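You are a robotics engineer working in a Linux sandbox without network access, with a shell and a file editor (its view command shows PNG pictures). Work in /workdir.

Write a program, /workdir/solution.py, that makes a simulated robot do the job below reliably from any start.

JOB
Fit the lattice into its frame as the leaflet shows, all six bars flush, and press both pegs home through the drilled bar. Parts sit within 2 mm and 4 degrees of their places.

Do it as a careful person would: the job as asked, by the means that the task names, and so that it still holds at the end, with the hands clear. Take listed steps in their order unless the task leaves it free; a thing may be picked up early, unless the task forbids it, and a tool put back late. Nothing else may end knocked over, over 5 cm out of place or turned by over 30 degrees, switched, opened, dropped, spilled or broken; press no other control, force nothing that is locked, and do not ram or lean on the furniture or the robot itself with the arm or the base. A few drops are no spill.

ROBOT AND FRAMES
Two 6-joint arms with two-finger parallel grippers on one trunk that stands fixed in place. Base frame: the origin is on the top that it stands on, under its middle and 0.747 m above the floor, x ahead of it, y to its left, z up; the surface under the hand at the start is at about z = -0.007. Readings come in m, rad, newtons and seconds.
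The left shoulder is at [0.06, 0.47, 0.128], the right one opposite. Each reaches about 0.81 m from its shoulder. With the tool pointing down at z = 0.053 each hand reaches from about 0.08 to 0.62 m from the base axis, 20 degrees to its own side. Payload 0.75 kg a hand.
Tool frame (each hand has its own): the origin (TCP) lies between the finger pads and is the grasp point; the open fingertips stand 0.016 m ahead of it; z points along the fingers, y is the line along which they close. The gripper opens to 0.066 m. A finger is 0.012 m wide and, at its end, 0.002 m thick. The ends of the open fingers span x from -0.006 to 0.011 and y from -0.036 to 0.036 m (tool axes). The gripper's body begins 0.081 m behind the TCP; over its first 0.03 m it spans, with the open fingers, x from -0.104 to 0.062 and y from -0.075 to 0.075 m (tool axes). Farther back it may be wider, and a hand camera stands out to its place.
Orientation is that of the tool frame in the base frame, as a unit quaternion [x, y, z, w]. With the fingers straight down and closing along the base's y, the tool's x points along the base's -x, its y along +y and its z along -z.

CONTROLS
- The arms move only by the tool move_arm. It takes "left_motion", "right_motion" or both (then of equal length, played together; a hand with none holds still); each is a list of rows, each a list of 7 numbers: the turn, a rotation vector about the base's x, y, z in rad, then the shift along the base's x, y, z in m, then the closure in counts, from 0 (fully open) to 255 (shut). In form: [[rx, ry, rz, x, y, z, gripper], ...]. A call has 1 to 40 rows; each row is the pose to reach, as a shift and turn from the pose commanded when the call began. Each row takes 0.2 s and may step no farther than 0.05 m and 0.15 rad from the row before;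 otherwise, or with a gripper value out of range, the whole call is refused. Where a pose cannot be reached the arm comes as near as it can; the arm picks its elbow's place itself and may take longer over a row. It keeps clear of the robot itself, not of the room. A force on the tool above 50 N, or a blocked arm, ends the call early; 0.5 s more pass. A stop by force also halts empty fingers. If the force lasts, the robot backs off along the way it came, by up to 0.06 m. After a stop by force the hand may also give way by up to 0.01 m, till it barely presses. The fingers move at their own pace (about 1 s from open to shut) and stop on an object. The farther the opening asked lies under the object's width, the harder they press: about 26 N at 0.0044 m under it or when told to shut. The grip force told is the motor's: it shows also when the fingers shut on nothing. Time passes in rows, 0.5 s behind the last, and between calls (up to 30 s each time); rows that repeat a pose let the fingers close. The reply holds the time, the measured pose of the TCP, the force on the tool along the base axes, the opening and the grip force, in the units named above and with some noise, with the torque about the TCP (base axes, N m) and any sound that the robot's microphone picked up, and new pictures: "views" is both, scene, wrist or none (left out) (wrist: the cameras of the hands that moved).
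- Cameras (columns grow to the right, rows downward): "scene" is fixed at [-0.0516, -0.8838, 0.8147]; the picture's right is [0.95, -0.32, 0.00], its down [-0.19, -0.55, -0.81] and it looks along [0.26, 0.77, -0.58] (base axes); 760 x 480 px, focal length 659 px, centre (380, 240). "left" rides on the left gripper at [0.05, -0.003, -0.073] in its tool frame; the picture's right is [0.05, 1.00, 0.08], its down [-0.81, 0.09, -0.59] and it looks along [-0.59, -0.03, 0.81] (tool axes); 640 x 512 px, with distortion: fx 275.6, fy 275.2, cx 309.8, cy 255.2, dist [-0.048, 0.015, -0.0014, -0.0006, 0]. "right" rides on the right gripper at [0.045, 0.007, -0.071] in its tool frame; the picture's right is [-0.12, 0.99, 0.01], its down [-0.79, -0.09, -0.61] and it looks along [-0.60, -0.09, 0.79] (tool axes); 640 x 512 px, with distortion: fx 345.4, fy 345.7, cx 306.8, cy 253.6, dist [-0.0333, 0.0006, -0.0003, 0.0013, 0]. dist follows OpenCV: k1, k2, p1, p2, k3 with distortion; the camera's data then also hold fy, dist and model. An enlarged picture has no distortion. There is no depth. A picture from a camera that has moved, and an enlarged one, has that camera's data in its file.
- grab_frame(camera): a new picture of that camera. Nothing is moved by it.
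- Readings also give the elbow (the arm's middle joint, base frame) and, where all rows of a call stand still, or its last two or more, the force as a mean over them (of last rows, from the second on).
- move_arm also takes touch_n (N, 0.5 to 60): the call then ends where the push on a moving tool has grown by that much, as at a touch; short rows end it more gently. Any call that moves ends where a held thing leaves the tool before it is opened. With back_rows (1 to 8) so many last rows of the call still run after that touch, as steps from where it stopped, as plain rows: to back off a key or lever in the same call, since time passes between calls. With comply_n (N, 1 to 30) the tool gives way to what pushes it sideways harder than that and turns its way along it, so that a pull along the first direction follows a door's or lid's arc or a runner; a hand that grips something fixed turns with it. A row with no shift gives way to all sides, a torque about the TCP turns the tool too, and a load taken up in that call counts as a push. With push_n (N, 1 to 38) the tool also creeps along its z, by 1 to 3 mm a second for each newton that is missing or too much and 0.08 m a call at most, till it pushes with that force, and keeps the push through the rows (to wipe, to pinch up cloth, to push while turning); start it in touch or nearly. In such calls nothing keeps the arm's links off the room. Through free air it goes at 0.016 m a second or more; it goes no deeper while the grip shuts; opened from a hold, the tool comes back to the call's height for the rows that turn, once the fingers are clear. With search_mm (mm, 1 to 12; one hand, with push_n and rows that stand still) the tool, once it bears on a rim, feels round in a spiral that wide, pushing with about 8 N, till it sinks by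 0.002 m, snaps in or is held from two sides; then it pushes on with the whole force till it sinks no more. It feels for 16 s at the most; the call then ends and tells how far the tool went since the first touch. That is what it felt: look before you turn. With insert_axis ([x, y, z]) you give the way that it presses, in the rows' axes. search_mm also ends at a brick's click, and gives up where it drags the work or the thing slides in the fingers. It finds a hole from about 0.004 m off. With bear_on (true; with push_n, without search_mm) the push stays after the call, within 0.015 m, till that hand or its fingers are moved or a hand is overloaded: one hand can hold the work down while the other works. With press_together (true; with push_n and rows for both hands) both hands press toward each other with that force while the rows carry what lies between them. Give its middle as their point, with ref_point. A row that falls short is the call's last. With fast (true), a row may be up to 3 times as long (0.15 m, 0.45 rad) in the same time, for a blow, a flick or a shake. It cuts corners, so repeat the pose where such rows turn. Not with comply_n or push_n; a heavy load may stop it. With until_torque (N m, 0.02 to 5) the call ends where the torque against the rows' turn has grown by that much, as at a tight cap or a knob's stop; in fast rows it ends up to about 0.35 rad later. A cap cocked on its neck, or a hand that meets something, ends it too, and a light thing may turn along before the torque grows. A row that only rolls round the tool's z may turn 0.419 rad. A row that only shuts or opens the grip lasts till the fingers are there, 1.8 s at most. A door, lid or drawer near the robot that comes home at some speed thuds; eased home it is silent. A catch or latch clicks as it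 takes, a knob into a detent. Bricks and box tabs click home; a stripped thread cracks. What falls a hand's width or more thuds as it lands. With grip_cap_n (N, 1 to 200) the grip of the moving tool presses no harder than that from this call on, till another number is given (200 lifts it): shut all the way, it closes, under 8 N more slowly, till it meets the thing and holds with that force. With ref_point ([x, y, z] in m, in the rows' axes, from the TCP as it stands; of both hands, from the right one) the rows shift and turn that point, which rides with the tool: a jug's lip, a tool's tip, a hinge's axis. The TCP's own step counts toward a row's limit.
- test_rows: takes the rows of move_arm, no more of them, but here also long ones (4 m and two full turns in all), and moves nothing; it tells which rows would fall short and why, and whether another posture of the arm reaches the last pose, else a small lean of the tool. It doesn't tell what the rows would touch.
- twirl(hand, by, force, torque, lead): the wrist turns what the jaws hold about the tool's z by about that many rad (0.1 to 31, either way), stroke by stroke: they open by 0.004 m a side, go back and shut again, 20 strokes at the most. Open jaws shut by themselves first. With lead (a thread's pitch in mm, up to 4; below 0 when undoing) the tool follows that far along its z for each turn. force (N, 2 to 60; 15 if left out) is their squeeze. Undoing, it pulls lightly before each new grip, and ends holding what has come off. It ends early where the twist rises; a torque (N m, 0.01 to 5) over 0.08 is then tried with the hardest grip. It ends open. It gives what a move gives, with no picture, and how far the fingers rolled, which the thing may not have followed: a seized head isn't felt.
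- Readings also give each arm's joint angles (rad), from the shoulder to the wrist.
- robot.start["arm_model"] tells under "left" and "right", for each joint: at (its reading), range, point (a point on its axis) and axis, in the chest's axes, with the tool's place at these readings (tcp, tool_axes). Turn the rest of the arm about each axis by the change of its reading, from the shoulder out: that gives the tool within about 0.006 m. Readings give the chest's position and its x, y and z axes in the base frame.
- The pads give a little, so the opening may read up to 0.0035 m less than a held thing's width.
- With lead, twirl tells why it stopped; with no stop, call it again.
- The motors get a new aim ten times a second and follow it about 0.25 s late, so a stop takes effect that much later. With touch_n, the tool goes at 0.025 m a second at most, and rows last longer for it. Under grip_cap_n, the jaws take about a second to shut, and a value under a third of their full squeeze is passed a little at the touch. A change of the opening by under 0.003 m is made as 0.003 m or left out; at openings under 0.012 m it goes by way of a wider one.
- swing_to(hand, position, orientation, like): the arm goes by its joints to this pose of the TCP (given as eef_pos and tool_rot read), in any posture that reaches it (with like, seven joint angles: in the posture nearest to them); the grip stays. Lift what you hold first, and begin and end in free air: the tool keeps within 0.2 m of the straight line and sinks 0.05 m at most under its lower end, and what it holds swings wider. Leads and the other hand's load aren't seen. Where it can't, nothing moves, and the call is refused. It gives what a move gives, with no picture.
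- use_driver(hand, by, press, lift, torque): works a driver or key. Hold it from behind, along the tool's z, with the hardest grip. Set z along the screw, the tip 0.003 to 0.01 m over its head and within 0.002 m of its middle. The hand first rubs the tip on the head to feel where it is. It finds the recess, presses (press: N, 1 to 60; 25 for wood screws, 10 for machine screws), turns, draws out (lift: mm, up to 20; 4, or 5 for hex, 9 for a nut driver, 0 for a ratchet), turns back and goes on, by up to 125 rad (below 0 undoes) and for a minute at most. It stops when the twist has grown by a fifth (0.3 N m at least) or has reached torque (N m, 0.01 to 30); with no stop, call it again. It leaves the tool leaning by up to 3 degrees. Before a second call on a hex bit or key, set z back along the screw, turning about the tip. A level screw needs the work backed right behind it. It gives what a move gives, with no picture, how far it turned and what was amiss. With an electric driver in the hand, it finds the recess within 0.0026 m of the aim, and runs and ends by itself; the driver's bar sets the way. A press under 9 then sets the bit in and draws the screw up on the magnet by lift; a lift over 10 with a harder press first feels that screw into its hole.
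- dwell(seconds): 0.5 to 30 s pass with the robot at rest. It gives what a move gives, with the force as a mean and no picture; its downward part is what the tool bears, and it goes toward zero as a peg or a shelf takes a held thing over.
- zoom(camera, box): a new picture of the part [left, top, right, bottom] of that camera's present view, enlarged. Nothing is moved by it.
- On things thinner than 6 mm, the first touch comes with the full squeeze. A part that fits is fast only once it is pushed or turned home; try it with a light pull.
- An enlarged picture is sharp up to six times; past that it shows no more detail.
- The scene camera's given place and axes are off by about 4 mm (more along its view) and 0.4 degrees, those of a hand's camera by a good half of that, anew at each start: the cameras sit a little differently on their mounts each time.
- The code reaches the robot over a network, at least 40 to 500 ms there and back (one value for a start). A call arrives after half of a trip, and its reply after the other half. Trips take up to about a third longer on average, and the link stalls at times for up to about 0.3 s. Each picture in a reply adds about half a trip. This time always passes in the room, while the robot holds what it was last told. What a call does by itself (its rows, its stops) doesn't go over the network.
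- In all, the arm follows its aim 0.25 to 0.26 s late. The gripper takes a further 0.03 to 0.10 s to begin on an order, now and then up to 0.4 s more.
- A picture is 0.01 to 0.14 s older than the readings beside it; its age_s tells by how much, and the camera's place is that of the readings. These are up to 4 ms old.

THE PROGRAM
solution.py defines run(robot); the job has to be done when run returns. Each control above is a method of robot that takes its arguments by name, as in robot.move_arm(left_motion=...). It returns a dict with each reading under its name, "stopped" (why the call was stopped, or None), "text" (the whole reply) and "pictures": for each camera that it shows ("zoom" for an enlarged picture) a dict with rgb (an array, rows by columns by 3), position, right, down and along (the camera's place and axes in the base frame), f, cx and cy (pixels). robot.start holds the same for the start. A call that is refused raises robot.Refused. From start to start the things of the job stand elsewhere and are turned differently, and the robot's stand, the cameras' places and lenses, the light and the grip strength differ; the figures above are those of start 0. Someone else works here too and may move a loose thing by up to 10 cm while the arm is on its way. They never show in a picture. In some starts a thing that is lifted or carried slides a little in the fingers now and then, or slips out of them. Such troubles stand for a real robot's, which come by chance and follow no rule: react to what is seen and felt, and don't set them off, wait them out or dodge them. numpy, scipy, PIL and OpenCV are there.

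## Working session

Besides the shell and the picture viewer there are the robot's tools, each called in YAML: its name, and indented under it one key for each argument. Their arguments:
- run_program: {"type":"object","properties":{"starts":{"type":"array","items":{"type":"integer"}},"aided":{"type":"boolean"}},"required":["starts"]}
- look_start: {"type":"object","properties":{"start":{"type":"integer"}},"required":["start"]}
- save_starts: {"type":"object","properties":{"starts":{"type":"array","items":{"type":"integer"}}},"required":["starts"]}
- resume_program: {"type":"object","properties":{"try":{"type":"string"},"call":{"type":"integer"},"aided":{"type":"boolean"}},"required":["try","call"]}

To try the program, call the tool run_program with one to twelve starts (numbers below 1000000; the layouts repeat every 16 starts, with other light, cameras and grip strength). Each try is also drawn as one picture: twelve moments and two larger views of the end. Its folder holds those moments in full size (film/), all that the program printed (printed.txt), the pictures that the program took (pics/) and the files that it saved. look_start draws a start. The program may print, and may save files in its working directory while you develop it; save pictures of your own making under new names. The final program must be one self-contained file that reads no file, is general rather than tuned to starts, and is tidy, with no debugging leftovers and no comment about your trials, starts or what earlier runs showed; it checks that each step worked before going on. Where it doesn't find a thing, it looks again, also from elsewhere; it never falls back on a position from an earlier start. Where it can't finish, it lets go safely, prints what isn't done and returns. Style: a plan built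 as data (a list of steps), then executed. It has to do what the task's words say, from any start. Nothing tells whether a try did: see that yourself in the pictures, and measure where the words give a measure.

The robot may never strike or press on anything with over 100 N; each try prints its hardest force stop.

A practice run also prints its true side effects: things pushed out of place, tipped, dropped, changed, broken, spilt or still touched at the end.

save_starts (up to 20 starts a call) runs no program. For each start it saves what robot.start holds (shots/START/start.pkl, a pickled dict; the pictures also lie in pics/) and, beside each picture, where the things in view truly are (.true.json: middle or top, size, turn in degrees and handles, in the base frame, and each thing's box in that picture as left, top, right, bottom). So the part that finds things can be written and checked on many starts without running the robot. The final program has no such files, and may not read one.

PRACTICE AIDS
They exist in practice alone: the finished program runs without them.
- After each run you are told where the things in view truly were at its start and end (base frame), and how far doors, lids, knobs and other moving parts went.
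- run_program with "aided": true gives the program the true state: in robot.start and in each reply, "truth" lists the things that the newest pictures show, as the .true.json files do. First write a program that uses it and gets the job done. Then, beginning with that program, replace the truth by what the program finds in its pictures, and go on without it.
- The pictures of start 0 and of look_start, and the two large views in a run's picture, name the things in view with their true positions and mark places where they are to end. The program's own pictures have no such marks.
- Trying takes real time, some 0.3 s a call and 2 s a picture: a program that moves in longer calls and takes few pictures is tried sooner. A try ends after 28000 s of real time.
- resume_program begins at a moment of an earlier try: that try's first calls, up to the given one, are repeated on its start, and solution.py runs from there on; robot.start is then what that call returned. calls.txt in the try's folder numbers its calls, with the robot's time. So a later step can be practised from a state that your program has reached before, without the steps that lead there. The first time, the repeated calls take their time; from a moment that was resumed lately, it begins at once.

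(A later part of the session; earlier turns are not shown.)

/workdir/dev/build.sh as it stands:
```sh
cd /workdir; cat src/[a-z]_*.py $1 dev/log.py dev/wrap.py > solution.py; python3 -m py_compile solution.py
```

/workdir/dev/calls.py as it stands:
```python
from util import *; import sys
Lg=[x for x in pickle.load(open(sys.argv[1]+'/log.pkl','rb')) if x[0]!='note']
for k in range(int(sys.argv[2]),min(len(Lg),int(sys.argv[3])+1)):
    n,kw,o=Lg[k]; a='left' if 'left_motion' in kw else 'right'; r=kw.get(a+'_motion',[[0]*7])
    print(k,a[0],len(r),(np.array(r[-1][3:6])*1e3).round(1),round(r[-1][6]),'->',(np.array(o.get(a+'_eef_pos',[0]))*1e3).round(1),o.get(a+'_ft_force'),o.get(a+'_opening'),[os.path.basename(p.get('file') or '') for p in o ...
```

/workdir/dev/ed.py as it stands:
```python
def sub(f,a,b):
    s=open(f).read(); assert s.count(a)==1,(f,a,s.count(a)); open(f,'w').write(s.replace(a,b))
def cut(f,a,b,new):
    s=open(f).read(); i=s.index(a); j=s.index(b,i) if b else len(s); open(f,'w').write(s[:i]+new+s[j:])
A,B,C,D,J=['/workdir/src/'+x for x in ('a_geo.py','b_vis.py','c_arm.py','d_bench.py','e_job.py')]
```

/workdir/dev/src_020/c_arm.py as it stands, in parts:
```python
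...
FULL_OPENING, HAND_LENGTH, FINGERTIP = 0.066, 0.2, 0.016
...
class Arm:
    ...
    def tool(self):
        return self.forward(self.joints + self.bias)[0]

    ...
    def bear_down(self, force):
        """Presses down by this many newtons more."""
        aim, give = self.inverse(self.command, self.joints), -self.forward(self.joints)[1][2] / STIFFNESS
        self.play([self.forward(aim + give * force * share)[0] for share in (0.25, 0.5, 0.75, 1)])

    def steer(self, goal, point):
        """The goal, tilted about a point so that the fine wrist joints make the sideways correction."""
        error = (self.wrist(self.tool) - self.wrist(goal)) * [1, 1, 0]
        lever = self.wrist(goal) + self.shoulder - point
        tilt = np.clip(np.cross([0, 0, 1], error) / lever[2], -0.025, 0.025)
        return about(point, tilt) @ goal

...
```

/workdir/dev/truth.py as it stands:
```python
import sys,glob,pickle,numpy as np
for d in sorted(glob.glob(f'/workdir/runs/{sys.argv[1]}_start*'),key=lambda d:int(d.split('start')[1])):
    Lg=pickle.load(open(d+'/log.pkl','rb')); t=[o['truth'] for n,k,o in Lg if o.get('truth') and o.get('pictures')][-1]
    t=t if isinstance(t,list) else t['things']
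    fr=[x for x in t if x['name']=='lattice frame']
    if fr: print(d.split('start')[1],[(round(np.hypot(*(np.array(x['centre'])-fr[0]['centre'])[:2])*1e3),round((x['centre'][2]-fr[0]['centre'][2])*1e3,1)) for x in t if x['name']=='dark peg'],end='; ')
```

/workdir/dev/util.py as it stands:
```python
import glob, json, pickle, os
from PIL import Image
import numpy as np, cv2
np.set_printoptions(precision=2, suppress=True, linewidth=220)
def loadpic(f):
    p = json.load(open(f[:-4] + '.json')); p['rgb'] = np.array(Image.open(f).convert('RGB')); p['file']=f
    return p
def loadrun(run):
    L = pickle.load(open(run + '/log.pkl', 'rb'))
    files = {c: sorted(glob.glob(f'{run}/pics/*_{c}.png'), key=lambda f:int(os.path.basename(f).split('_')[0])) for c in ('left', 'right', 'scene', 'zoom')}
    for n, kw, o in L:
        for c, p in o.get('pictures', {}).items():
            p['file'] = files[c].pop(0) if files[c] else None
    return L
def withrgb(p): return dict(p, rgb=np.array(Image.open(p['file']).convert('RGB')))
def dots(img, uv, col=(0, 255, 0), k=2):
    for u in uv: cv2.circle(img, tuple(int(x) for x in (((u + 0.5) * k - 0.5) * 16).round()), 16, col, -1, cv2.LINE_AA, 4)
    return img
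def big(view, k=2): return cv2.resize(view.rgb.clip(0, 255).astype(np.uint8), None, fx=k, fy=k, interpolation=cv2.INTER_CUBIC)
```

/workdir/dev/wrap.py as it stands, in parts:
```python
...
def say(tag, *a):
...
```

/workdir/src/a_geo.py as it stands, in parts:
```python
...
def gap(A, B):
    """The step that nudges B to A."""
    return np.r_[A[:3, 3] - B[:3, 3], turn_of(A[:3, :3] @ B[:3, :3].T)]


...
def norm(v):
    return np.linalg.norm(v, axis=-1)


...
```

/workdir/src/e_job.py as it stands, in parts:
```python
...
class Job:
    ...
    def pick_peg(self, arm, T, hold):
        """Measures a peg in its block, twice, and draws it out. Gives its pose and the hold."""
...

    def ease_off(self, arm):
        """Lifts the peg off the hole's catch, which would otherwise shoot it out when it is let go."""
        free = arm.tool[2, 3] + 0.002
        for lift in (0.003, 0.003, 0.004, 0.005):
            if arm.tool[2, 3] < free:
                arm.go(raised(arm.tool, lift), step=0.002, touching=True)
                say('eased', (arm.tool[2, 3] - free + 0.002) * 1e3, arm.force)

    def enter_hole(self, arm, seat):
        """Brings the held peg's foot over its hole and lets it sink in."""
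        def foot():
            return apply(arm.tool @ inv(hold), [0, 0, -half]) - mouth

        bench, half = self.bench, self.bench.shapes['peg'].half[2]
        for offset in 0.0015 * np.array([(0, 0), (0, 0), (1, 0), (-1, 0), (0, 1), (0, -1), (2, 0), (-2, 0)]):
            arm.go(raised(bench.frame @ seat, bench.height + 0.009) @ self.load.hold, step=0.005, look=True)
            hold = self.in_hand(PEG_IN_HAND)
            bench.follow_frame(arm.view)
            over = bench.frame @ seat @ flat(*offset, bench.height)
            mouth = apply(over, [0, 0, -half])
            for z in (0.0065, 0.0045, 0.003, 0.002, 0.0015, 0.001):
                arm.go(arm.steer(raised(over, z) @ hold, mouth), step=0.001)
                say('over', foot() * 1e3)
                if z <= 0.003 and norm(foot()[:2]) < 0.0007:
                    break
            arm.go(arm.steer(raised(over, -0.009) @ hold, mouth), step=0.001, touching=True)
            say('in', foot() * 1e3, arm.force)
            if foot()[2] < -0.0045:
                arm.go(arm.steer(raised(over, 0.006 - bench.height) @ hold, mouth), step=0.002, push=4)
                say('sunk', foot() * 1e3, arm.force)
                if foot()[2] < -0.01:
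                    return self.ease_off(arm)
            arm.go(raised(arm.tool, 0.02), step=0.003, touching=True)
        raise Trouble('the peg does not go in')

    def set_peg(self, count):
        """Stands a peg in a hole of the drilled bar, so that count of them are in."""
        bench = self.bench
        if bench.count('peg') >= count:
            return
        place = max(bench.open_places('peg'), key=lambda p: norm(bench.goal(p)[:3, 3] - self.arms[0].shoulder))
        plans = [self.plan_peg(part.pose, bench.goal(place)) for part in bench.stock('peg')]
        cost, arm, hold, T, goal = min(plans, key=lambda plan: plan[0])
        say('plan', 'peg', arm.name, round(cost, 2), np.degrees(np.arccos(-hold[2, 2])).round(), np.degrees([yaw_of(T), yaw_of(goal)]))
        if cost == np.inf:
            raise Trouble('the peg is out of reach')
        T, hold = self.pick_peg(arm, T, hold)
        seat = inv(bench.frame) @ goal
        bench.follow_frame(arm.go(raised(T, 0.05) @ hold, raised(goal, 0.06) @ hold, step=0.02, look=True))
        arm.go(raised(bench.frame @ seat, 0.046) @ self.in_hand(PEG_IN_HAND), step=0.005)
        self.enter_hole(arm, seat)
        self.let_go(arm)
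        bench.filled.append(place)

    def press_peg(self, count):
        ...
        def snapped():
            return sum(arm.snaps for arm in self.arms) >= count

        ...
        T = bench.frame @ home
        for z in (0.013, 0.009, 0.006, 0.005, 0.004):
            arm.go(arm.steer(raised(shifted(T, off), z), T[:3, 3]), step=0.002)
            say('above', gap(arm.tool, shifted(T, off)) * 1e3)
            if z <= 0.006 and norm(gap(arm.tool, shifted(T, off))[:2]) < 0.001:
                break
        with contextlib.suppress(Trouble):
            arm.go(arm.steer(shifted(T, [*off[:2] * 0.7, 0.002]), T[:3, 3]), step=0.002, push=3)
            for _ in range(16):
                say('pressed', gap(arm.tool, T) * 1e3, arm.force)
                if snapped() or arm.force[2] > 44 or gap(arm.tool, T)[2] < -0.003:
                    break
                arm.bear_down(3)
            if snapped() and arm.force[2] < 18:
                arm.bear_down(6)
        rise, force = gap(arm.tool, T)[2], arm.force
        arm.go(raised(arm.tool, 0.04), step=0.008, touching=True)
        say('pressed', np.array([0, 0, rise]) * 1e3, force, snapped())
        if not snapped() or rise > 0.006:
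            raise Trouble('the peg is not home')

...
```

```bash
cd /workdir && python3 dev/pegs.py 017 018 019 020 | tr '\n' ';'
```

```text
017 0 l 7(10) 7(0) | 7(0) t0;017 0 l 8(10) 8(0) | 10(-1) t1;017 1 l 7(10) 7(-2) | 7(0) t1;017 1 l 6(10) 6(-1) | 6(-1) t2;017 3 l 8(11) 9(0) | 11(0) t1;017 3 l 8(12) 8(1) | 13(0) t14;017 5 l 8(11) 8(2) | 10(2) t5;017 5 l 8(13) 8(0) | 21(0) t90;017 6 l 7(15) 7(-1) | 7(-2) t1;017 6 l 9(12) 10(-1) | 11(-2) t2;017 7 l 8(11) 10(5) | 11(0) t2;017 7 l 7(14) 7(0) | 7(1) t2;017 12 l 7(9) 7(2) | 7(0) t2;017 12 l 6(11) 6(0) | 6(1) t2;017 14 l 5(9) 4(1) | 4(0) t2;017 14 l 5(9) 5(2) | 5(0) t0;019 0 l 7(12) 7(-5) 7(-6) 9(-5) 9(-3) | 7(-4) t1;019 0 l 8(10) 9(-5) 11(-6) 11(-3) | 10(-3) t5;019 2 l 2(7)S 4(-5) 5(-5) 5(-5) | 3(-3) t1;019 2 l 5(7) 5(-6) 5(-6) 7(-6) 7(-4) | 5(-3) t2;019 4 l 7(9) 7(-7) 7(-6) 8(-6) 9(-6) 10(-4) | 7(1) t0;019 4 l 6(10) 7(-7) 7(-5) 9(-5) 9(-4) | 6(0) t0;019 5 l 8(10) 13(-3) 14(-4) | 7(-4) t7;019 8 l 2(6)S 4(-5) 4(-5) | 2(-4) t1;019 8 l 3(8) 4(-7) 4(-6) 4(-7) 4(-6) 4(-4) | 4(-4) t2;019 9 l 6(9) 6(-5) 6(-6) 6(-7) 6(-7) 6(-5) | 6(-2) t1;019 9 l 7(11) 9(-6) 10(-7) 10(-4) | 7(-3) t1;019 10 l 7(10) 8(-6) 8(-7) 8(-6) 8(-7) 8(-5) | 8(-3) t1;019 10 l 7(10) 7(-6) 7(-6) 7(-6) 7(-7) 7(-5) | 7(-4) t2;019 14 l 7(10) 7(-6) 7(-6) 7(-7) 7(-7) 7(-5) | 7(0) t1;019 14 l 6(12) 6(-7) 6(-4) 6(-6) 7(-7) 8(-6) | 6(0) t1;020 5 l 9(11) 12(-5) 13(-5) | 11(-4) t3;020 5 l 8(16) 10(-1) 10(-2) | 11(-3) t3;020 16 l 8(12) 8(-7) 8(-7) 9(-5) 13(-5) 13(-4) | 10(-4) t1;020 16 l 8(14) 10(-5) 10(-5) 10(-4) | 10(-3) t1;020 17 l 3(8)S 4(-5) 4(-4) 4(-6) 6(-5) 6(-3) | 3(-3) t2;020 17 l 5(9) 7(-4) 7(-6) 8(-5) 8(-4) | 5(-3) t0;020 19 l 7(10) 7(-7) 8(-6) 8(-7) 7(-8) 8(-5) | 6(-1) t3;020 19 l 6(10) 8(-5) 8(-7) 9(-7) 10(-5) | 7(-1) t2;020 20 l 7(9) 9(-4) 9(-5) 9(-6) 9(-6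) 10(-4) | 7(1) t1;020 20 l 6(8) 7(-7) 7(-6) 9(-6) 9(-3) | 6(-2) t1;020 21 l 7(10) 8(-6) 8(-6) 8(-7) 9(-7) 10(-5) | 7(-3) t3;020 21 l 7(12) 7(-6) 7(-5) 7(-7) 7(-7) 7(-5) | 7(-4) t1;020 22 l 7(9) 8(-5) 10(-4) 10(-4) | 11(-5) t2;020 22 l 7(10) 7(-6) 7(-6) 8(-6) 11(-4) 11(-1) | 11(-2) t1;020 24 l 3(8)S 3(-7) 4(-7) 4(-6) 5(-8) 6(-6) | 2(-4) t2;020 24 l 2(7)S 5(-5) 5(-7) | 3(-4) t2;020 25 l 6(11) 6(-4) 6(-5) 6(-6) 7(-5) 8(-3) | 6(-3) t1;020 25 l 6(10) 8(-5) 9(-4) 9(-5) | 6(-3) t1;020 26 l 6(10) 8(-6) 9(-4) | 7(-4) t1;020 26 l 7(12) 7(-7) 7(-7) 7(-8) 8(-8) 8(-6) | 7(-4) t2;020 27 l 6(9) 8(-6) 12(-4) 12(-5) | 11(-3) t3;020 27 l 6(9) 8(-4) 8(-5) | 6(-1) t2;
```

```bash
cd /workdir && PYTHONPATH=dev python3 - <<'E'
from ed import *
cut(J,"    def ease_off(self, arm):","    def enter_hole(","")
sub(J,'''        """Brings the held peg's foot over its hole and lets it sink in."""''','''        """Brings the held peg's foot over its hole and pushes it in till it sticks, as a loose peg may spring out."""''')
sub(J,'''                say('sunk', foot() * 1e3, arm.force)
                if foot()[2] < -0.01:
                    return self.ease_off(arm)
''','''                say('sunk', foot() * 1e3, arm.force)
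                if foot()[2] < -0.01:
                    return arm.press(26, lambda: foot()[2] < -bench.height)
''')
sub(C,'''    def steer(self, goal, point):''','''    def press(self, force, deep_enough):
        """Bears down harder and harder, till something snaps, the force is reached or the tool is deep enough."""
        for _ in range(force // 3):
            if self.snapped or self.force[2] > force or deep_enough():
                break
            self.bear_down(3)
            say('bear', self.tool[2, 3] * 1e3, self.force)

    def steer(self, goal, point):''')
E
grep -n "snap" src/*.py
```

```text
src/c_arm.py:31:        self.jaws, self.snaps = FULL_OPENING, 0
src/c_arm.py:45:        self.snaps += 'snap' in str(reply.get('heard'))
src/c_arm.py:174:        """Bears down harder and harder, till something snaps, the force is reached or the tool is deep enough."""
src/c_arm.py:176:            if self.snapped or self.force[2] > force or deep_enough():
src/e_job.py:453:        """Presses the latest peg with the shut fingertips, harder and harder, till it snaps home."""
src/e_job.py:454:        def snapped():
src/e_job.py:455:            return sum(arm.snaps for arm in self.arms) >= count
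src/e_job.py:484:                if snapped() or arm.force[2] > 44 or gap(arm.tool, T)[2] < -0.003:
src/e_job.py:487:            if snapped() and arm.force[2] < 18:
src/e_job.py:491:        say('pressed', np.array([0, 0, rise]) * 1e3, force, snapped())
src/e_job.py:492:        if not snapped() or rise > 0.006:
```

```bash
cd /workdir && PYTHONPATH=dev python3 - <<'E'
from ed import *
sub(C,"self.jaws, self.snaps = FULL_OPENING, 0","self.jaws, self.heard_snap = FULL_OPENING, False")
sub(C,"self.snaps += 'snap' in","self.heard_snap |= 'snap' in")
cut(C,"    def press(self, force, deep_enough):","    def steer(",'''    def press(self, force, done):
        """Bears down harder and harder, up to this force, till done() is true."""
        for _ in range(force // 3 + 2):
            if done() or self.force[2] > force:
                break
            self.bear_down(3)
            say('bear', round(self.tool[2, 3] * 1e3, 1), self.force)

''')
sub(J,"return arm.press(26, lambda: foot()[2] < -bench.height)","return arm.press(24, lambda: arm.heard_snap or foot()[2] < -bench.height)")
sub(J,"return sum(arm.snaps for arm in self.arms) >= count","return any(arm.heard_snap for arm in self.arms)")
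sub(J,'''        T, hold = self.pick_peg(arm, T, hold)
''','''        T, hold = self.pick_peg(arm, T, hold)
        for listener in self.arms:
            listener.heard_snap = False
''')
sub(J,'''            for _ in range(16):
                say('pressed', gap(arm.tool, T) * 1e3, arm.force)
                if snapped() or arm.force[2] > 44 or gap(arm.tool, T)[2] < -0.003:
                    break
                arm.bear_down(3)
''','''            arm.press(44, lambda: snapped() or gap(arm.tool, T)[2] < -0.003)
''')
E
sh dev/build.sh
```

```text
(no output)
```

run_program:
  starts: [3,5,6,7,16,18,28,29,30,31,33,34]
  aided: true

```text
start 3: the program ran to its end; ended at 544 s after 208 calls; force stops 0; side effects: none; picture: runs/025_start3/film.png
truly, at the start (base frame, m): lattice frame middle [0.317, -0.006, 0.007], turned -77.0 degrees; pale lattice bar middle [0.28, -0.187, 0.007], turned -166.0 degrees; pale lattice bar middle [0.418, -0.249, 0.007], turned 13.0 degrees; pale lattice bar middle [0.298, 0.222, 0.007], turned -164.0 degrees; brown lattice bar middle [0.291, 0.157, 0.007], turned -162.0 degrees; drilled lattice bar middle [0.154, 0.241, 0.007], turned -174.0 degrees; brown lattice bar middle [0.46, -0.197, 0.007], turned 10.0 degrees; dark peg middle [0.298, 0.322, 0.023], turned 45.0 degrees; dark peg middle [0.337, 0.338, 0.023], turned 135.0 degrees; brass spacer middle [0.379, -0.327, 0.006], turned -83.0 degrees; brass spacer middle [0.445, -0.322, 0.006], turned -108.0 degrees; peg block middle [0.317, 0.33, 0.005], turned 22.0 degrees; lattice leaflet middle [0.585, 0.108, 0.133], turned -79.0 degrees
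truly, at the end (base frame, m): lattice frame middle [0.314, -0.002, 0.007], turned -76.0 degrees; pale lattice bar middle [0.314, -0.002, 0.007], turned -166.0 degrees; pale lattice bar middle [0.328, -0.057, 0.007], turned 14.0 degrees; pale lattice bar middle [0.3, 0.053, 0.007], turned -166.0 degrees; brown lattice bar middle [0.37, 0.011, 0.007], turned 104.0 degrees; drilled lattice bar middle [0.314, -0.002, 0.007], turned 104.0 degrees; brown lattice bar middle [0.259, -0.016, 0.007], turned 104.0 degrees; dark peg middle [0.286, 0.11, 0.015], turned 19.0 degrees; peg block middle [0.319, 0.332, 0.005], turned 21.0 degrees; brass spacer middle [0.379, -0.327, 0.006], turned -83.0 degrees; short rail blank middle [0.283, -0.619, 0.007], turned -88.0 degrees; red wedge middle [0.219, 0.654, 0.022], turned -87.0 degrees; brass spacer middle [0.445, -0.322, 0.006], turned -108.0 degrees; dowel block middle [0.017, 0.62, 0.006], turned 8.0 degrees; guide bar middle [0.582, -0.586, 0.003], turned -73.0 degrees
Trying to fit the first pale bar: the pale bar is not where it was
All steps are done.

start 5: the program ran to its end; ended at 705 s after 275 calls; force stops 0; side effects: none; picture: runs/025_start5/film.png
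truly, at the start (base frame, m): lattice frame middle [0.325, -0.03, 0.009], turned -16.0 degrees; pale lattice bar middle [0.319, -0.359, 0.009], turned 177.0 degrees; pale lattice bar middle [0.33, 0.357, 0.009], turned -164.0 degrees; pale lattice bar middle [0.331, 0.179, 0.009], turned -6.0 degrees; brown lattice bar middle [0.338, -0.237, 0.009], turned -13.0 degrees; drilled lattice bar middle [0.273, -0.286, 0.009], turned 1.0 degrees; brown lattice bar middle [0.359, 0.137, 0.009], turned -5.0 degrees; dark peg middle [0.277, 0.271, 0.025], turned 60.0 degrees; dark peg middle [0.316, 0.277, 0.025], turned -94.0 degrees; peg block middle [0.297, 0.274, 0.008], turned 10.0 degrees; lattice leaflet middle [0.607, -0.022, 0.121], turned -97.0 degrees
truly, at the end (base frame, m): lattice frame middle [0.326, -0.03, 0.009], turned -15.0 degrees; pale lattice bar middle [0.378, -0.044, 0.009], turned -105.0 degrees; pale lattice bar middle [0.274, -0.017, 0.009], turned 75.0 degrees; pale lattice bar middle [0.326, -0.03, 0.009], turned -105.0 degrees; brown lattice bar middle [0.313, -0.082, 0.009], turned -15.0 degrees; drilled lattice bar middle [0.326, -0.03, 0.009], turned -15.0 degrees; brown lattice bar middle [0.34, 0.022, 0.009], turned -15.0 degrees; dark peg middle [0.277, 0.271, 0.025], turned 61.0 degrees; dark peg middle [0.471, -0.068, 0.002], turned 167.0 degrees; brass spacer middle [0.194, -0.404, 0.008], turned -113.0 degrees; brass spacer middle [0.36, -0.438, 0.008], turned -51.0 degrees; red wedge middle [0.289, 0.597, 0.027], turned -76.0 degrees; peg block middle [0.296, 0.275, 0.008], turned 11.0 degrees; dowel block middle [0.161, 0.625, 0.008], turned 21.0 degrees; short rail blank middle [0.172, -0.65, 0.009], turned -93.0 degrees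; guide bar middle [0.376, -0.667, 0.006], turned -96.0 degrees
Trying to fit the second pale bar: the pale bar is not where it was
Trying to press the first peg home: the peg is not home
Trying to press the first peg home: the peg is not home
Trying to press the first peg home: the peg is not home
Trying to press the first peg home: the peg is not home
Trying to press the first peg home: the peg is not home
Not done: press the first peg home; set the second peg; press the second peg home; check that all bars are flush

start 6: the program ran to its end; ended at 604 s after 205 calls; force stops 0; side effects: none; picture: runs/025_start6/film.png
truly, at the start (base frame, m): lattice frame middle [0.234, 0.168, 0.003], turned -176.0 degrees; pale lattice bar middle [0.319, 0.313, 0.003], turned 4.0 degrees; pale lattice bar middle [0.257, 0.59, 0.003], turned 20.0 degrees; pale lattice bar middle [0.277, -0.05, 0.003], turned 176.0 degrees; brown lattice bar middle [0.321, -0.124, 0.003], turned 8.0 degrees; drilled lattice bar middle [0.287, -0.183, 0.003], turned -180.0 degrees; brown lattice bar middle [0.349, 0.379, 0.003], turned 4.0 degrees; dark peg middle [0.298, 0.467, 0.018], turned 22.0 degrees; dark peg middle [0.335, 0.47, 0.018], turned 69.0 degrees; guide bar middle [0.48, -0.445, 0.001], turned -88.0 degrees; short rail blank middle [0.264, -0.393, 0.003], turned -90.0 degrees; bush block middle [0.408, -0.663, 0.003], turned 7.0 degrees; brass spacer middle [0.345, -0.267, 0.004], turned -131.0 degrees; drill jig leaflet middle [0.659, -0.402, 0.128], turned -82.0 degrees; brass spacer middle [0.41, -0.245, 0.004], turned -46.0 degrees; peg block middle [0.317, 0.469, 0.002], turned 4.0 degrees
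truly, at the end (base frame, m): lattice frame middle [0.232, 0.162, 0.003], turned -176.0 degrees; pale lattice bar middle [0.232, 0.162, 0.003], turned -86.0 degrees; pale lattice bar middle [0.282, 0.165, 0.003], turned -86.0 degrees; pale lattice bar middle [0.182, 0.159, 0.003], turned 94.0 degrees; brown lattice bar middle [0.235, 0.112, 0.003], turned 4.0 degrees; drilled lattice bar middle [0.231, 0.162, 0.003], turned -177.0 degrees; brown lattice bar middle [0.229, 0.212, 0.003], turned 4.0 degrees; dark peg middle [0.332, 0.169, 0.01], turned 2.0 degrees; short rail blank middle [0.264, -0.393, 0.003], turned -90.0 degrees; peg block middle [0.314, 0.469, 0.002], turned 4.0 degrees; brass spacer middle [0.345, -0.267, 0.004], turned -131.0 degrees; guide bar middle [0.48, -0.445, 0.001], turned -88.0 degrees; brass spacer middle [0.41, -0.245, 0.004], turned -46.0 degrees; bush block middle [0.408, -0.663, 0.003], turned 7.0 degrees; red wedge middle [0.18, 0.744, 0.018], turned -75.0 degrees; drill jig leaflet middle [0.659, -0.402, 0.128], turned -82.0 degrees
All steps are done.

start 7: the program ran to its end; ended at 693 s after 259 calls; force stops 0; side effects: none; picture: runs/025_start7/film.png
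truly, at the start (base frame, m): lattice frame middle [0.317, 0.042, 0.007], turned -82.0 degrees; pale lattice bar middle [0.356, 0.414, 0.007], turned 22.0 degrees; pale lattice bar middle [0.301, 0.257, 0.007], turned 6.0 degrees; pale lattice bar middle [0.295, -0.219, 0.007], turned -176.0 degrees; brown lattice bar middle [0.32, -0.118, 0.007], turned 5.0 degrees; drilled lattice bar middle [0.346, -0.176, 0.007], turned -3.0 degrees; brown lattice bar middle [0.297, 0.219, 0.007], turned -177.0 degrees; dark peg middle [0.145, 0.344, 0.024], turned -48.0 degrees; dark peg middle [0.187, 0.341, 0.024], turned 171.0 degrees; guide bar middle [0.507, -0.47, 0.003], turned -86.0 degrees; brass spacer middle [0.375, -0.306, 0.006], turned -113.0 degrees; short rail blank middle [0.262, -0.575, 0.006], turned -51.0 degrees; drill jig leaflet middle [0.668, -0.511, 0.132], turned -83.0 degrees; peg block middle [0.166, 0.343, 0.006], turned -4.0 degrees; bush block middle [0.412, -0.768, 0.005], turned 7.0 degrees
truly, at the end (base frame, m): lattice frame middle [0.318, 0.039, 0.007], turned -82.0 degrees; pale lattice bar middle [0.31, 0.095, 0.007], turned 8.0 degrees; pale lattice bar middle [0.318, 0.038, 0.007], turned 8.0 degrees; pale lattice bar middle [0.325, -0.018, 0.007], turned -172.0 degrees; brown lattice bar middle [0.261, 0.031, 0.007], turned 98.0 degrees; drilled lattice bar middle [0.318, 0.038, 0.007], turned 98.0 degrees; brown lattice bar middle [0.374, 0.046, 0.007], turned 98.0 degrees; dark peg middle [0.301, 0.152, 0.015], turned -35.0 degrees; dark peg middle [0.333, -0.075, 0.015], turned 157.0 degrees; brass spacer middle [0.285, -0.376, 0.006], turned -67.0 degrees; peg block middle [0.165, 0.343, 0.006], turned -5.0 degrees; short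 rail blank middle [0.262, -0.575, 0.006], turned -51.0 degrees; brass spacer middle [0.375, -0.306, 0.006], turned -113.0 degrees; trial dowel middle [0.135, 0.656, 0.025], turned -82.0 degrees; guide bar middle [0.507, -0.47, 0.003], turned -86.0 degrees; trial dowel middle [0.13, 0.695, 0.025], turned -82.0 degrees
Trying to fit the second pale bar: the pale bar is not where it was
Trying to fit the drilled bar: the right arm stopped: stopped in row 4 (right hand): the held thing left the tool; the commanded pose is now the measured one
Trying to fit the drilled bar: the right arm stopped: stopped in row 5 (right hand): the held thing left the tool; the commanded pose is now the measured one
All steps are done.

start 16: the program ran to its end; ended at 521 s after 203 calls; force stops 0; side effects: none; picture: runs/025_start16/film.png
truly, at the start (base frame, m): lattice frame middle [0.301, 0.055, 0.004], turned -91.0 degrees; pale lattice bar middle [0.205, 0.239, 0.004], turned 23.0 degrees; pale lattice bar middle [0.256, -0.146, 0.004], turned 175.0 degrees; pale lattice bar middle [0.269, -0.096, 0.004], turned -1.0 degrees; brown lattice bar middle [0.307, 0.315, 0.004], turned 4.0 degrees; drilled lattice bar middle [0.189, -0.224, 0.004], turned 2.0 degrees; brown lattice bar middle [0.282, 0.52, 0.004], turned -24.0 degrees; dark peg middle [0.195, 0.376, 0.018], turned 122.0 degrees; dark peg middle [0.232, 0.367, 0.018], turned -95.0 degrees; guide bar middle [0.412, -0.486, 0.0], turned -104.0 degrees; drill jig leaflet middle [0.575, -0.534, 0.124], turned -90.0 degrees; brass spacer middle [0.317, -0.294, 0.005], turned -135.0 degrees; peg block middle [0.213, 0.372, 0.002], turned -14.0 degrees; bush block middle [0.293, -0.76, 0.003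], turned 0.0 degrees; lattice leaflet middle [0.542, 0.03, 0.124], turned -87.0 degrees
truly, at the end (base frame, m): lattice frame middle [0.303, 0.048, 0.004], turned -89.0 degrees; pale lattice bar middle [0.302, 0.1, 0.004], turned 1.0 degrees; pale lattice bar middle [0.305, -0.004, 0.004], turned -179.0 degrees; pale lattice bar middle [0.304, 0.048, 0.004], turned 1.0 degrees; brown lattice bar middle [0.355, 0.049, 0.004], turned -89.0 degrees; drilled lattice bar middle [0.304, 0.048, 0.004], turned 91.0 degrees; brown lattice bar middle [0.252, 0.047, 0.004], turned -89.0 degrees; dark peg middle [0.301, 0.153, 0.01], turned 109.0 degrees; dark peg middle [0.306, -0.057, 0.011], turned -167.0 degrees; peg block middle [0.211, 0.374, 0.002], turned -15.0 degrees; brass spacer middle [0.195, -0.323, 0.005], turned -114.0 degrees; brass spacer middle [0.317, -0.294, 0.005], turned -135.0 degrees; guide bar middle [0.412, -0.486, 0.0], turned -104.0 degrees; short rail blank middle [0.186, -0.601, 0.003], turned -124.0 degrees; drill jig leaflet middle [0.575, -0.534, 0.124], turned -90.0 degrees; red wedge middle [0.283, 0.737, 0.022], turned -111.0 degrees
All steps are done.

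start 18: the program ran to its end; ended at 518 s after 195 calls; force stops 0; side effects: none; picture: runs/025_start18/film.png
truly, at the start (base frame, m): lattice frame middle [0.251, 0.013, 0.008], turned -72.0 degrees; pale lattice bar middle [0.22, 0.18, 0.008], turned 18.0 degrees; pale lattice bar middle [0.412, -0.248, 0.008], turned -175.0 degrees; pale lattice bar middle [0.31, -0.179, 0.008], turned 9.0 degrees; brown lattice bar middle [0.203, 0.233, 0.008], turned 22.0 degrees; drilled lattice bar middle [0.301, -0.131, 0.008], turned 14.0 degrees; brown lattice bar middle [0.064, 0.272, 0.008], turned -176.0 degrees; dark peg middle [0.206, 0.359, 0.024], turned -152.0 degrees; dark peg middle [0.246, 0.363, 0.024], turned -109.0 degrees; guide bar middle [0.476, -0.517, 0.004], turned -78.0 degrees; brass spacer middle [0.389, -0.32, 0.007], turned -124.0 degrees; peg block middle [0.226, 0.361, 0.006], turned 6.0 degrees; short rail blank middle [0.263, -0.595, 0.008], turned -95.0 degrees; brass spacer middle [0.297, -0.304, 0.007], turned -90.0 degrees; drill jig leaflet middle [0.677, -0.487, 0.136], turned -76.0 degrees; bush block middle [0.455, -0.773, 0.006], turned 14.0 degrees
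truly, at the end (base frame, m): lattice frame middle [0.246, 0.009, 0.008], turned -72.0 degrees; pale lattice bar middle [0.229, 0.061, 0.008], turned 18.0 degrees; pale lattice bar middle [0.263, -0.042, 0.008], turned -162.0 degrees; pale lattice bar middle [0.246, 0.009, 0.008], turned 18.0 degrees; brown lattice bar middle [0.194, -0.008, 0.008], turned -72.0 degrees; drilled lattice bar middle [0.246, 0.01, 0.008], turned 108.0 degrees; brown lattice bar middle [0.298, 0.026, 0.008], turned 108.0 degrees; dark peg middle [0.28, -0.095, 0.016], turned -177.0 degrees; dark peg middle [0.212, 0.115, 0.016], turned -145.0 degrees; peg block middle [0.226, 0.362, 0.006], turned 5.0 degrees; brass spacer middle [0.297, -0.304, 0.007], turned -90.0 degrees; short rail blank middle [0.263, -0.595, 0.008], turned -95.0 degrees; brass spacer middle [0.389, -0.32, 0.007], turned -124.0 degrees; red wedge middle [0.116, 0.617, 0.023], turned -73.0 degrees; guide bar middle [0.476, -0.517, 0.004], turned -78.0 degrees; drill jig leaflet middle [0.677, -0.487, 0.136], turned -76.0 degrees
All steps are done.

start 28: the program ran to its end; ended at 874 s after 331 calls; force stops 0; side effects: none; picture: runs/025_start28/film.png
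truly, at the start (base frame, m): lattice frame middle [0.251, 0.0, 0.004], turned 93.0 degrees; pale lattice bar middle [0.507, -0.277, 0.004], turned -164.0 degrees; pale lattice bar middle [0.33, -0.194, 0.004], turned 7.0 degrees; pale lattice bar middle [0.177, 0.267, 0.004], turned 7.0 degrees; brown lattice bar middle [0.278, 0.153, 0.004], turned 178.0 degrees; drilled lattice bar middle [0.261, 0.228, 0.004], turned -164.0 degrees; brown lattice bar middle [0.354, -0.235, 0.004], turned 13.0 degrees; dark peg middle [0.235, 0.354, 0.019], turned -133.0 degrees; dark peg middle [0.273, 0.341, 0.019], turned 44.0 degrees; peg block middle [0.254, 0.348, 0.002], turned -19.0 degrees; lattice leaflet middle [0.559, 0.053, 0.135], turned -81.0 degrees; brass spacer middle [0.388, -0.416, 0.003], turned -89.0 degrees; brass spacer middle [0.295, -0.45, 0.003], turned -79.0 degrees
truly, at the end (base frame, m): lattice frame middle [0.252, -0.001, 0.004], turned 95.0 degrees; pale lattice bar middle [0.257, -0.056, 0.004], turned -175.0 degrees; pale lattice bar middle [0.253, -0.001, 0.004], turned 5.0 degrees; pale lattice bar middle [0.248, 0.054, 0.004], turned 5.0 degrees; brown lattice bar middle [0.307, 0.004, 0.004], turned 95.0 degrees; drilled lattice bar middle [0.252, -0.001, 0.004], turned 95.0 degrees; brown lattice bar middle [0.198, -0.006, 0.004], turned 95.0 degrees; dark peg middle [0.262, -0.112, 0.011], turned 179.0 degrees; dark peg middle [0.242, 0.11, 0.011], turned 11.0 degrees; brass spacer middle [0.295, -0.45, 0.003], turned -79.0 degrees; peg block middle [0.251, 0.35, 0.002], turned -21.0 degrees; brass spacer middle [0.388, -0.416, 0.003], turned -89.0 degrees; short rail blank middle [0.285, -0.64, 0.004], turned -85.0 degrees; guide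 bar middle [0.492, -0.572, -0.001], turned -73.0 degrees
Trying to fit the first pale bar: the pale bar does not go in
Trying to fit the first pale bar: the left arm stopped: stopped in row 4 (left hand): the held thing left the tool; the commanded pose is now the measured one
Trying to fit the second brown bar: the right arm stopped: stopped in row 9 (right hand): the held thing left the tool; the commanded pose is now the measured one
All steps are done.

start 29: the program ran to its end; ended at 713 s after 263 calls; force stops 0; side effects: none; picture: runs/025_start29/film.png
truly, at the start (base frame, m): lattice frame middle [0.344, -0.08, 0.003], turned -98.0 degrees; pale lattice bar middle [0.353, 0.131, 0.003], turned 178.0 degrees; pale lattice bar middle [0.378, -0.255, 0.003], turned 178.0 degrees; pale lattice bar middle [0.372, 0.167, 0.003], turned -2.0 degrees; brown lattice bar middle [0.342, 0.079, 0.003], turned -5.0 degrees; drilled lattice bar middle [0.28, -0.391, 0.003], turned 167.0 degrees; brown lattice bar middle [0.227, -0.31, 0.003], turned 3.0 degrees; dark peg middle [0.302, 0.256, 0.018], turned 55.0 degrees; dark peg middle [0.336, 0.233, 0.018], turned 121.0 degrees; peg block middle [0.319, 0.244, 0.001], turned -33.0 degrees; brass spacer middle [0.279, -0.438, 0.002], turned -56.0 degrees; lattice leaflet middle [0.633, -0.138, 0.132], turned -96.0 degrees; brass spacer middle [0.363, -0.46, 0.002], turned -145.0 degrees
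truly, at the end (base frame, m): lattice frame middle [0.351, -0.082, 0.003], turned -97.0 degrees; pale lattice bar middle [0.357, -0.027, 0.003], turned 173.0 degrees; pale lattice bar middle [0.351, -0.082, 0.003], turned 173.0 degrees; pale lattice bar middle [0.344, -0.136, 0.003], turned 173.0 degrees; brown lattice bar middle [0.297, -0.075, 0.003], turned -97.0 degrees; drilled lattice bar middle [0.351, -0.081, 0.003], turned -97.0 degrees; brown lattice bar middle [0.405, -0.088, 0.003], turned 83.0 degrees; dark peg middle [0.364, 0.028, 0.01], turned 47.0 degrees; dark peg middle [0.337, -0.191, 0.01], turned 47.0 degrees; brass spacer middle [0.279, -0.438, 0.002], turned -56.0 degrees; brass spacer middle [0.363, -0.46, 0.002], turned -145.0 degrees; dowel block middle [0.272, 0.569, 0.002], turned -17.0 degrees; red wedge middle [0.399, 0.541, 0.021], turned -47.0 degrees; peg block middle [0.317, 0.245, 0.001], turned -32.0 degrees; short rail blank middle [0.154, -0.646, 0.002], turned -91.0 degrees; guide bar middle [0.38, -0.647, -0.001], turned -102.0 degrees
Trying to fit the first pale bar: the left arm stopped: stopped in row 7 (left hand): the held thing left the tool; the commanded pose is now the measured one
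Trying to fit the first brown bar: the brown bar is not where it was
All steps are done.

start 30: the program ran to its end; ended at 618 s after 236 calls; force stops 0; side effects: none; picture: runs/025_start30/film.png
truly, at the start (base frame, m): lattice frame middle [0.205, 0.001, 0.007], turned 6.0 degrees; pale lattice bar middle [0.309, 0.179, 0.007], turned 1.0 degrees; pale lattice bar middle [0.328, 0.239, 0.007], turned 11.0 degrees; pale lattice bar middle [0.291, -0.293, 0.007], turned -162.0 degrees; brown lattice bar middle [0.282, 0.305, 0.007], turned 12.0 degrees; drilled lattice bar middle [0.341, -0.153, 0.007], turned 7.0 degrees; brown lattice bar middle [0.204, -0.218, 0.007], turned 14.0 degrees; dark peg middle [0.268, 0.381, 0.023], turned 40.0 degrees; dark peg middle [0.31, 0.378, 0.023], turned 102.0 degrees; peg block middle [0.289, 0.38, 0.005], turned -4.0 degrees; lattice leaflet middle [0.588, 0.036, 0.127], turned -85.0 degrees; brass spacer middle [0.274, -0.348, 0.007], turned -93.0 degrees; brass spacer middle [0.336, -0.345, 0.007], turned -74.0 degrees
truly, at the end (base frame, m): lattice frame middle [0.201, 0.003, 0.007], turned 7.0 degrees; pale lattice bar middle [0.201, 0.002, 0.007], turned -83.0 degrees; pale lattice bar middle [0.257, 0.009, 0.007], turned -83.0 degrees; pale lattice bar middle [0.145, -0.004, 0.007], turned -83.0 degrees; brown lattice bar middle [0.194, 0.059, 0.007], turned 7.0 degrees; drilled lattice bar middle [0.201, 0.002, 0.007], turned 7.0 degrees; brown lattice bar middle [0.208, -0.054, 0.007], turned 7.0 degrees; dark peg middle [0.314, 0.017, 0.014], turned 58.0 degrees; dark peg middle [0.088, -0.012, 0.015], turned -25.0 degrees; peg block middle [0.285, 0.379, 0.005],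 turned -6.0 degrees; brass spacer middle [0.274, -0.348, 0.007], turned -93.0 degrees; brass spacer middle [0.336, -0.345, 0.007], turned -74.0 degrees; short rail blank middle [0.293, -0.586, 0.006], turned -90.0 degrees; red wedge middle [0.231, 0.692, 0.021], turned -110.0 degrees; guide bar middle [0.489, -0.556, 0.002], turned -95.0 degrees; dowel block middle [0.092, 0.673, 0.006], turned -29.0 degrees
Trying to fit the second brown bar: the brown bar is not where it was
All steps are done.

start 31: the program ran to its end; ended at 477 s after 190 calls; force stops 0; side effects: none; picture: runs/025_start31/film.png
truly, at the start (base frame, m): lattice frame middle [0.221, 0.021, 0.003], turned 95.0 degrees; pale lattice bar middle [0.275, 0.185, 0.003], turned 1.0 degrees; pale lattice bar middle [0.229, 0.23, 0.003], turned 11.0 degrees; pale lattice bar middle [0.435, 0.408, 0.003], turned 171.0 degrees; brown lattice bar middle [0.337, -0.298, 0.003], turned -6.0 degrees; drilled lattice bar middle [0.311, -0.151, 0.003], turned 172.0 degrees; brown lattice bar middle [0.303, -0.23, 0.003], turned 9.0 degrees; dark peg middle [0.352, 0.307, 0.02], turned -40.0 degrees; dark peg middle [0.384, 0.334, 0.02], turned 57.0 degrees; peg block middle [0.368, 0.321, 0.002], turned 40.0 degrees; lattice leaflet middle [0.557, 0.042, 0.117], turned -85.0 degrees; brass spacer middle [0.304, -0.373, 0.004], turned -48.0 degrees; brass spacer middle [0.251, -0.39, 0.004], turned -113.0 degrees
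truly, at the end (base frame, m): lattice frame middle [0.215, 0.025, 0.003], turned 95.0 degrees; pale lattice bar middle [0.22, -0.031, 0.003], turned 5.0 degrees; pale lattice bar middle [0.215, 0.025, 0.003], turned 5.0 degrees; pale lattice bar middle [0.21, 0.081, 0.003], turned -175.0 degrees; brown lattice bar middle [0.159, 0.021, 0.003], turned 95.0 degrees; drilled lattice bar middle [0.215, 0.025, 0.003], turned -85.0 degrees; brown lattice bar middle [0.272, 0.03, 0.003], turned 95.0 degrees; dark peg middle [0.224, -0.089, 0.011], turned -114.0 degrees; dark peg middle [0.205, 0.139, 0.011], turned 60.0 degrees; brass spacer middle [0.251, -0.39, 0.004], turned -113.0 degrees; brass spacer middle [0.304, -0.373, 0.004], turned -48.0 degrees; peg block middle [0.366, 0.321, 0.002], turned 40.0 degrees; short rail blank middle [0.208, -0.634, 0.002], turned -57.0 degrees; guide bar middle [0.451, -0.574, 0.0], turned -88.0 degrees; drill jig leaflet middle [0.607, -0.546, 0.117], turned -85.0 degrees; bush block middle [0.343, -0.794, 0.002], turned 5.0 degrees
All steps are done.

start 33: the program ran to its end; ended at 525 s after 214 calls; force stops 0; side effects: none; picture: runs/025_start33/film.png
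truly, at the start (base frame, m): lattice frame middle [0.248, 0.004, 0.002], turned -95.0 degrees; pale lattice bar middle [0.29, 0.164, 0.002], turned 1.0 degrees; pale lattice bar middle [0.284, 0.236, 0.002], turned 10.0 degrees; pale lattice bar middle [0.214, -0.246, 0.002], turned -171.0 degrees; brown lattice bar middle [0.234, -0.19, 0.002], turned 7.0 degrees; drilled lattice bar middle [0.441, 0.405, 0.002], turned -171.0 degrees; brown lattice bar middle [0.288, -0.322, 0.002], turned -11.0 degrees; dark peg middle [0.384, 0.331, 0.018], turned 115.0 degrees; dark peg middle [0.425, 0.34, 0.018], turned -25.0 degrees; lattice leaflet middle [0.571, -0.005, 0.128], turned -91.0 degrees; brass spacer middle [0.239, -0.386, 0.002], turned -35.0 degrees; peg block middle [0.404, 0.336, 0.0], turned 13.0 degrees; brass spacer middle [0.356, -0.392, 0.002], turned -143.0 degrees
truly, at the end (base frame, m): lattice frame middle [0.251, 0.004, 0.002], turned -95.0 degrees; pale lattice bar middle [0.251, 0.004, 0.002], turned -5.0 degrees; pale lattice bar middle [0.255, 0.06, 0.002], turned -5.0 degrees; pale lattice bar middle [0.246, -0.051, 0.002], turned 175.0 degrees; brown lattice bar middle [0.195, 0.009, 0.002], turned 85.0 degrees; drilled lattice bar middle [0.251, 0.004, 0.002], turned 85.0 degrees; brown lattice bar middle [0.306, 0.0, 0.002], turned 85.0 degrees; dark peg middle [0.26, 0.117, 0.01], turned -8.0 degrees; brass spacer middle [0.239, -0.386, 0.002], turned -35.0 degrees; brass spacer middle [0.356, -0.392, 0.002], turned -143.0 degrees; peg block middle [0.405, 0.335, 0.0], turned 13.0 degrees; short rail blank middle [0.206, -0.618, 0.002], turned -117.0 degrees; guide bar middle [0.409, -0.618, -0.002], turned -99.0 degrees; trial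 dowel middle [0.131, 0.674, 0.018], turned -65.0 degrees; trial dowel middle [0.099, 0.659, 0.018], turned -65.0 degrees; dowel block middle [0.091, 0.675, 0.001], turned 25.0 degrees
Trying to fit the second brown bar: the brown bar is not where it was
All steps are done.

start 34: the program ran to its end; ended at 566 s after 188 calls; force stops 0; side effects: none; picture: runs/025_start34/film.png
truly, at the start (base frame, m): lattice frame middle [0.251, 0.013, 0.008], turned -72.0 degrees; pale lattice bar middle [0.22, 0.18, 0.008], turned 18.0 degrees; pale lattice bar middle [0.412, -0.248, 0.008], turned -175.0 degrees; pale lattice bar middle [0.31, -0.179, 0.008], turned 9.0 degrees; brown lattice bar middle [0.203, 0.233, 0.008], turned 22.0 degrees; drilled lattice bar middle [0.301, -0.131, 0.008], turned 14.0 degrees; brown lattice bar middle [0.065, 0.272, 0.008], turned -176.0 degrees; dark peg middle [0.206, 0.359, 0.024], turned -152.0 degrees; dark peg middle [0.246, 0.363, 0.024], turned -109.0 degrees; lattice leaflet middle [0.552, 0.051, 0.136], turned -77.0 degrees; peg block middle [0.226, 0.361, 0.006], turned 6.0 degrees; brass spacer middle [0.297, -0.304, 0.007], turned -90.0 degrees; brass spacer middle [0.389, -0.32, 0.007], turned -124.0 degrees
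truly, at the end (base frame, m): lattice frame middle [0.252, 0.014, 0.008], turned -72.0 degrees; pale lattice bar middle [0.235, 0.066, 0.008], turned 18.0 degrees; pale lattice bar middle [0.269, -0.038, 0.008], turned -162.0 degrees; pale lattice bar middle [0.252, 0.014, 0.008], turned 18.0 degrees; brown lattice bar middle [0.2, -0.003, 0.008], turned -72.0 degrees; drilled lattice bar middle [0.252, 0.014, 0.008], turned 108.0 degrees; brown lattice bar middle [0.304, 0.031, 0.008], turned 108.0 degrees; dark peg middle [0.287, -0.091, 0.016], turned -178.0 degrees; dark peg middle [0.217, 0.119, 0.015], turned -143.0 degrees; peg block middle [0.225, 0.362, 0.006], turned 4.0 degrees; short rail blank middle [0.263, -0.595, 0.008], turned -95.0 degrees; brass spacer middle [0.297, -0.304, 0.007], turned -90.0 degrees; brass spacer middle [0.389, -0.32, 0.007], turned -124.0 degrees; guide bar middle [0.476, -0.517, 0.004], turned -78.0 degrees; drill jig leaflet middle [0.677, -0.487, 0.136], turned -76.0 degrees; bush block middle [0.455, -0.774, 0.006], turned 14.0 degrees
All steps are done.
```

```bash
cd /workdir && python3 dev/pegs.py 025 | awk '{printf "%s %s %s .. %s %s %s %s %s;", $2,$3,$4,$(NF-4),$(NF-3),$(NF-2),$(NF-1),$NF}'; echo; python3 dev/pegs.py 025 | grep "^025 5 "; python3 dev/truth.py 025; echo; grep -n -A32 "plan peg" runs/025_start5/trace.txt | head -45 | cut -c1-100
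```

```text
3 l 8(12) .. 6(25) 6(2) | 6(0) t2;3 l 7(12) .. 5(26) 5(1) | 5(0) t3;5 l 8(11) .. 8(27) 8(6) | 20(1) t25;6 l 9(11) .. 4(27) 4(0) | 4(-1) t0;6 l 7(15) .. 6(24) 6(-2) | 6(-1) t2;7 l 9(8) .. 2(23)S 2(-1) | 2(0) t2;7 l 8(12) .. 2(18)S 2(-1) | 2(0) t2;16 l 7(12) .. 6(28) 6(4) | 6(1) t2;16 l 8(13) .. 6(25) 6(0) | 6(1) t1;18 l 8(9) .. 2(18)S 2(2) | 2(1) t3;18 l 7(11) .. 2(17)S 2(0) | 2(1) t3;28 l 7(10) .. 6(25) 7(1) | 7(0) t1;28 l 7(11) .. 4(28) 4(4) | 4(1) t1;29 l 9(9) .. 5(26) 5(-2) | 5(1) t2;29 l 9(11) .. 6(31) 6(1) | 6(0) t2;30 l 7(11) .. 6(25) 6(3) | 6(1) t0;30 l 7(10) .. 7(25) 7(1) | 7(2) t1;31 l 8(10) .. 4(27) 4(0) | 4(0) t2;31 l 7(11) .. 3(14)S 3(3) | 3(1) t1;33 l 7(9) .. 7(29) 7(4) | 7(0) t2;33 l 7(11) .. 7(26) 7(1) | 7(0) t1;34 l 8(11) .. 4(31) 4(0)S | 4(0) t1;34 l 7(10) .. 3(20)S 3(1) | 3(1) t1;
025 5 l 8(11) 8(16) 8(22) 8(23) 8(27) 8(6) | 20(1) t25
3 [(115, 8.0), (115, 7.0)]; 5 [(305, 16.0), (150, -7.0)]; 6 [(100, 7.0)]; 7 [(114, 8.0), (115, 8.0)]; 16 [(105, 6.0), (105, 7.0)]; 18 [(109, 8.0), (111, 8.0)]; 28 [(111, 7.0), (111, 7.0)]; 29 [(111, 7.0), (110, 7.0)]; 30 [(114, 7.0), (114, 8.0)]; 31 [(114, 8.0), (114, 8.0)]; 33 [(112, 8.0), (113, 8.0)]; 34 [(111, 8.0), (111, 7.0)]; 
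117:144 plan peg left 1.04 33.0 [7.9,-39.7]
118-146 block 1.00/82 [2.9,1.6,2.1,-0.1,-0.9,1.8]
119-146 peg 0.74/20 [0.3,0.2,0.1,-1.,1.7,0.]
120-147 block 0.83/76 [3.7,1.9,0.5,-0.3,0.6,-2.1]
121-147 peg 0.70/19 [-0.,0.2,0.,-0.6,-0.1,0.]
122-149 grasp [0.6,0.5,-1.1,6.7,0.8,-1.8]
123-152 frame 0.97/437 [2.,-0.9,2.6,-6.2,-1.,-0.3]
124-152 held 0.90/35 [-0.1,-0.3,2.5,-2.9,3.4,0.]
125-154 held 0.92/36 [-0.1,-0.,-0.,-1.3,-3.6,-0.]
126-154 frame 0.97/226 [0.4,0.5,0.1,-1.4,-0.6,-0.2]
127-155 over [-0.,-0.1,5.]
128-156 over [-0.96,1.41,0.37]
129-157 over [0.2,-1.7,3.9]
130-158 over [0.2,0.6,2.3]
131-159 in [0.4,0.5,-7.8] [1.2,0.,2.7]
132-160 sunk [1.1,-0.5,-14.4] [-3.4,4.9,11.4]
133-161 bear 41.9 [-3.,6.2,15.7]
134-162 bear 41.7 [0.7,-0.4,21.7]
135-163 bear 41.6 [-2.8,4.7,22.8]
136-164 bear 41.5 [-1.,2.7,26.9]
137-167 plan press right 1.32 16.0
138-169 frame 0.99/66 [-2.8,0.2,-2.5,0.1,0.4,-1.1]
139-169 dark 0.71
140-169 peg 0.68/13 [-0.1,-0.,3.2,5.1,-3.2,-0.]
141-170 frame 0.97/323 [-0.2,0.2,-0.1,3.1,-0.3,1.1]
142-171 above [0.1,1.1,12.1,-6.7,-4.7,-0.4]
143-172 above [-0.4,0.6,9.6,-4.6,-6.4,2.6]
144-173 above [-0.1,-0.3,5.3,-9.9,-9.4,2.2]
145-175 pressed [0.,0.,-5.5] [0.9,1.1,3.] False
146-175 TROUBLE the peg is not home
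147-191 refound 0.92/1888 [0.2,-0.2,-0.4,2.2,-2.6,-0.3]
148-191 candidate block 1.23 [0.3,0.28,0.] [1.,0.44]
149-191 candidate block 1.01 [0.39,-0.55,0.01] [0.,0.15]
```

```bash
cd /workdir && python3 dev/calls.py runs/025_start5 164 167 | cut -c1-90; cat > solution.py <<'E'
import numpy as np
def run(robot):
    def show(tag,o):
        t=o['truth']; t=t if isinstance(t,list) else t['things']
        p=min([x for x in t if x['name']=='dark peg'],key=lambda x:np.linalg.norm(np.array(x['centre'])-o['left_eef_pos']),default=None)
        print(tag,p and (p['centre'],p['tilt']),o['left_eef_pos'][2],o['left_ft_force'][2],o['left_opening'],o['left_gripper_force'],o['stopped'])
    show('s',robot.move_arm(left_motion=[[0]*6+[255]],views='wrist'))
    for cap in (14,8,4,2,1):
        show(cap,robot.move_arm(left_motion=[[0]*6+[255]]*2,grip_cap_n=cap))
    show('open',robot.move_arm(left_motion=[[0]*6+[188]]*2))
    show('open',robot.move_arm(left_motion=[[0]*6+[188]]*2,grip_cap_n=200))
E
```

```text
164 l 4 [ -2.4   3.6 -10. ] 255 -> [438.4 -47.2  33.3] [-1.0, 2.7, 26.9] 0.0065 [] {"left 
165 l 2 [ 13.4 -18.6  64.4] 255 -> [437.7 -47.8  33.6] [-2.0, 3.5, 5.9] 0.0065 [] {"left j
166 l 2 [0. 0. 0.] 187 -> [438.1 -48.3  34.1] [-2.7, 3.2, 1.3] 0.0175 [] {"left joints all
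167 l 5 [ 0.8 -3.  58.4] 187 -> [436.7 -51.5  74.3] [-0.3, 0.2, -6.0] 0.0175 [] {"left joi
```

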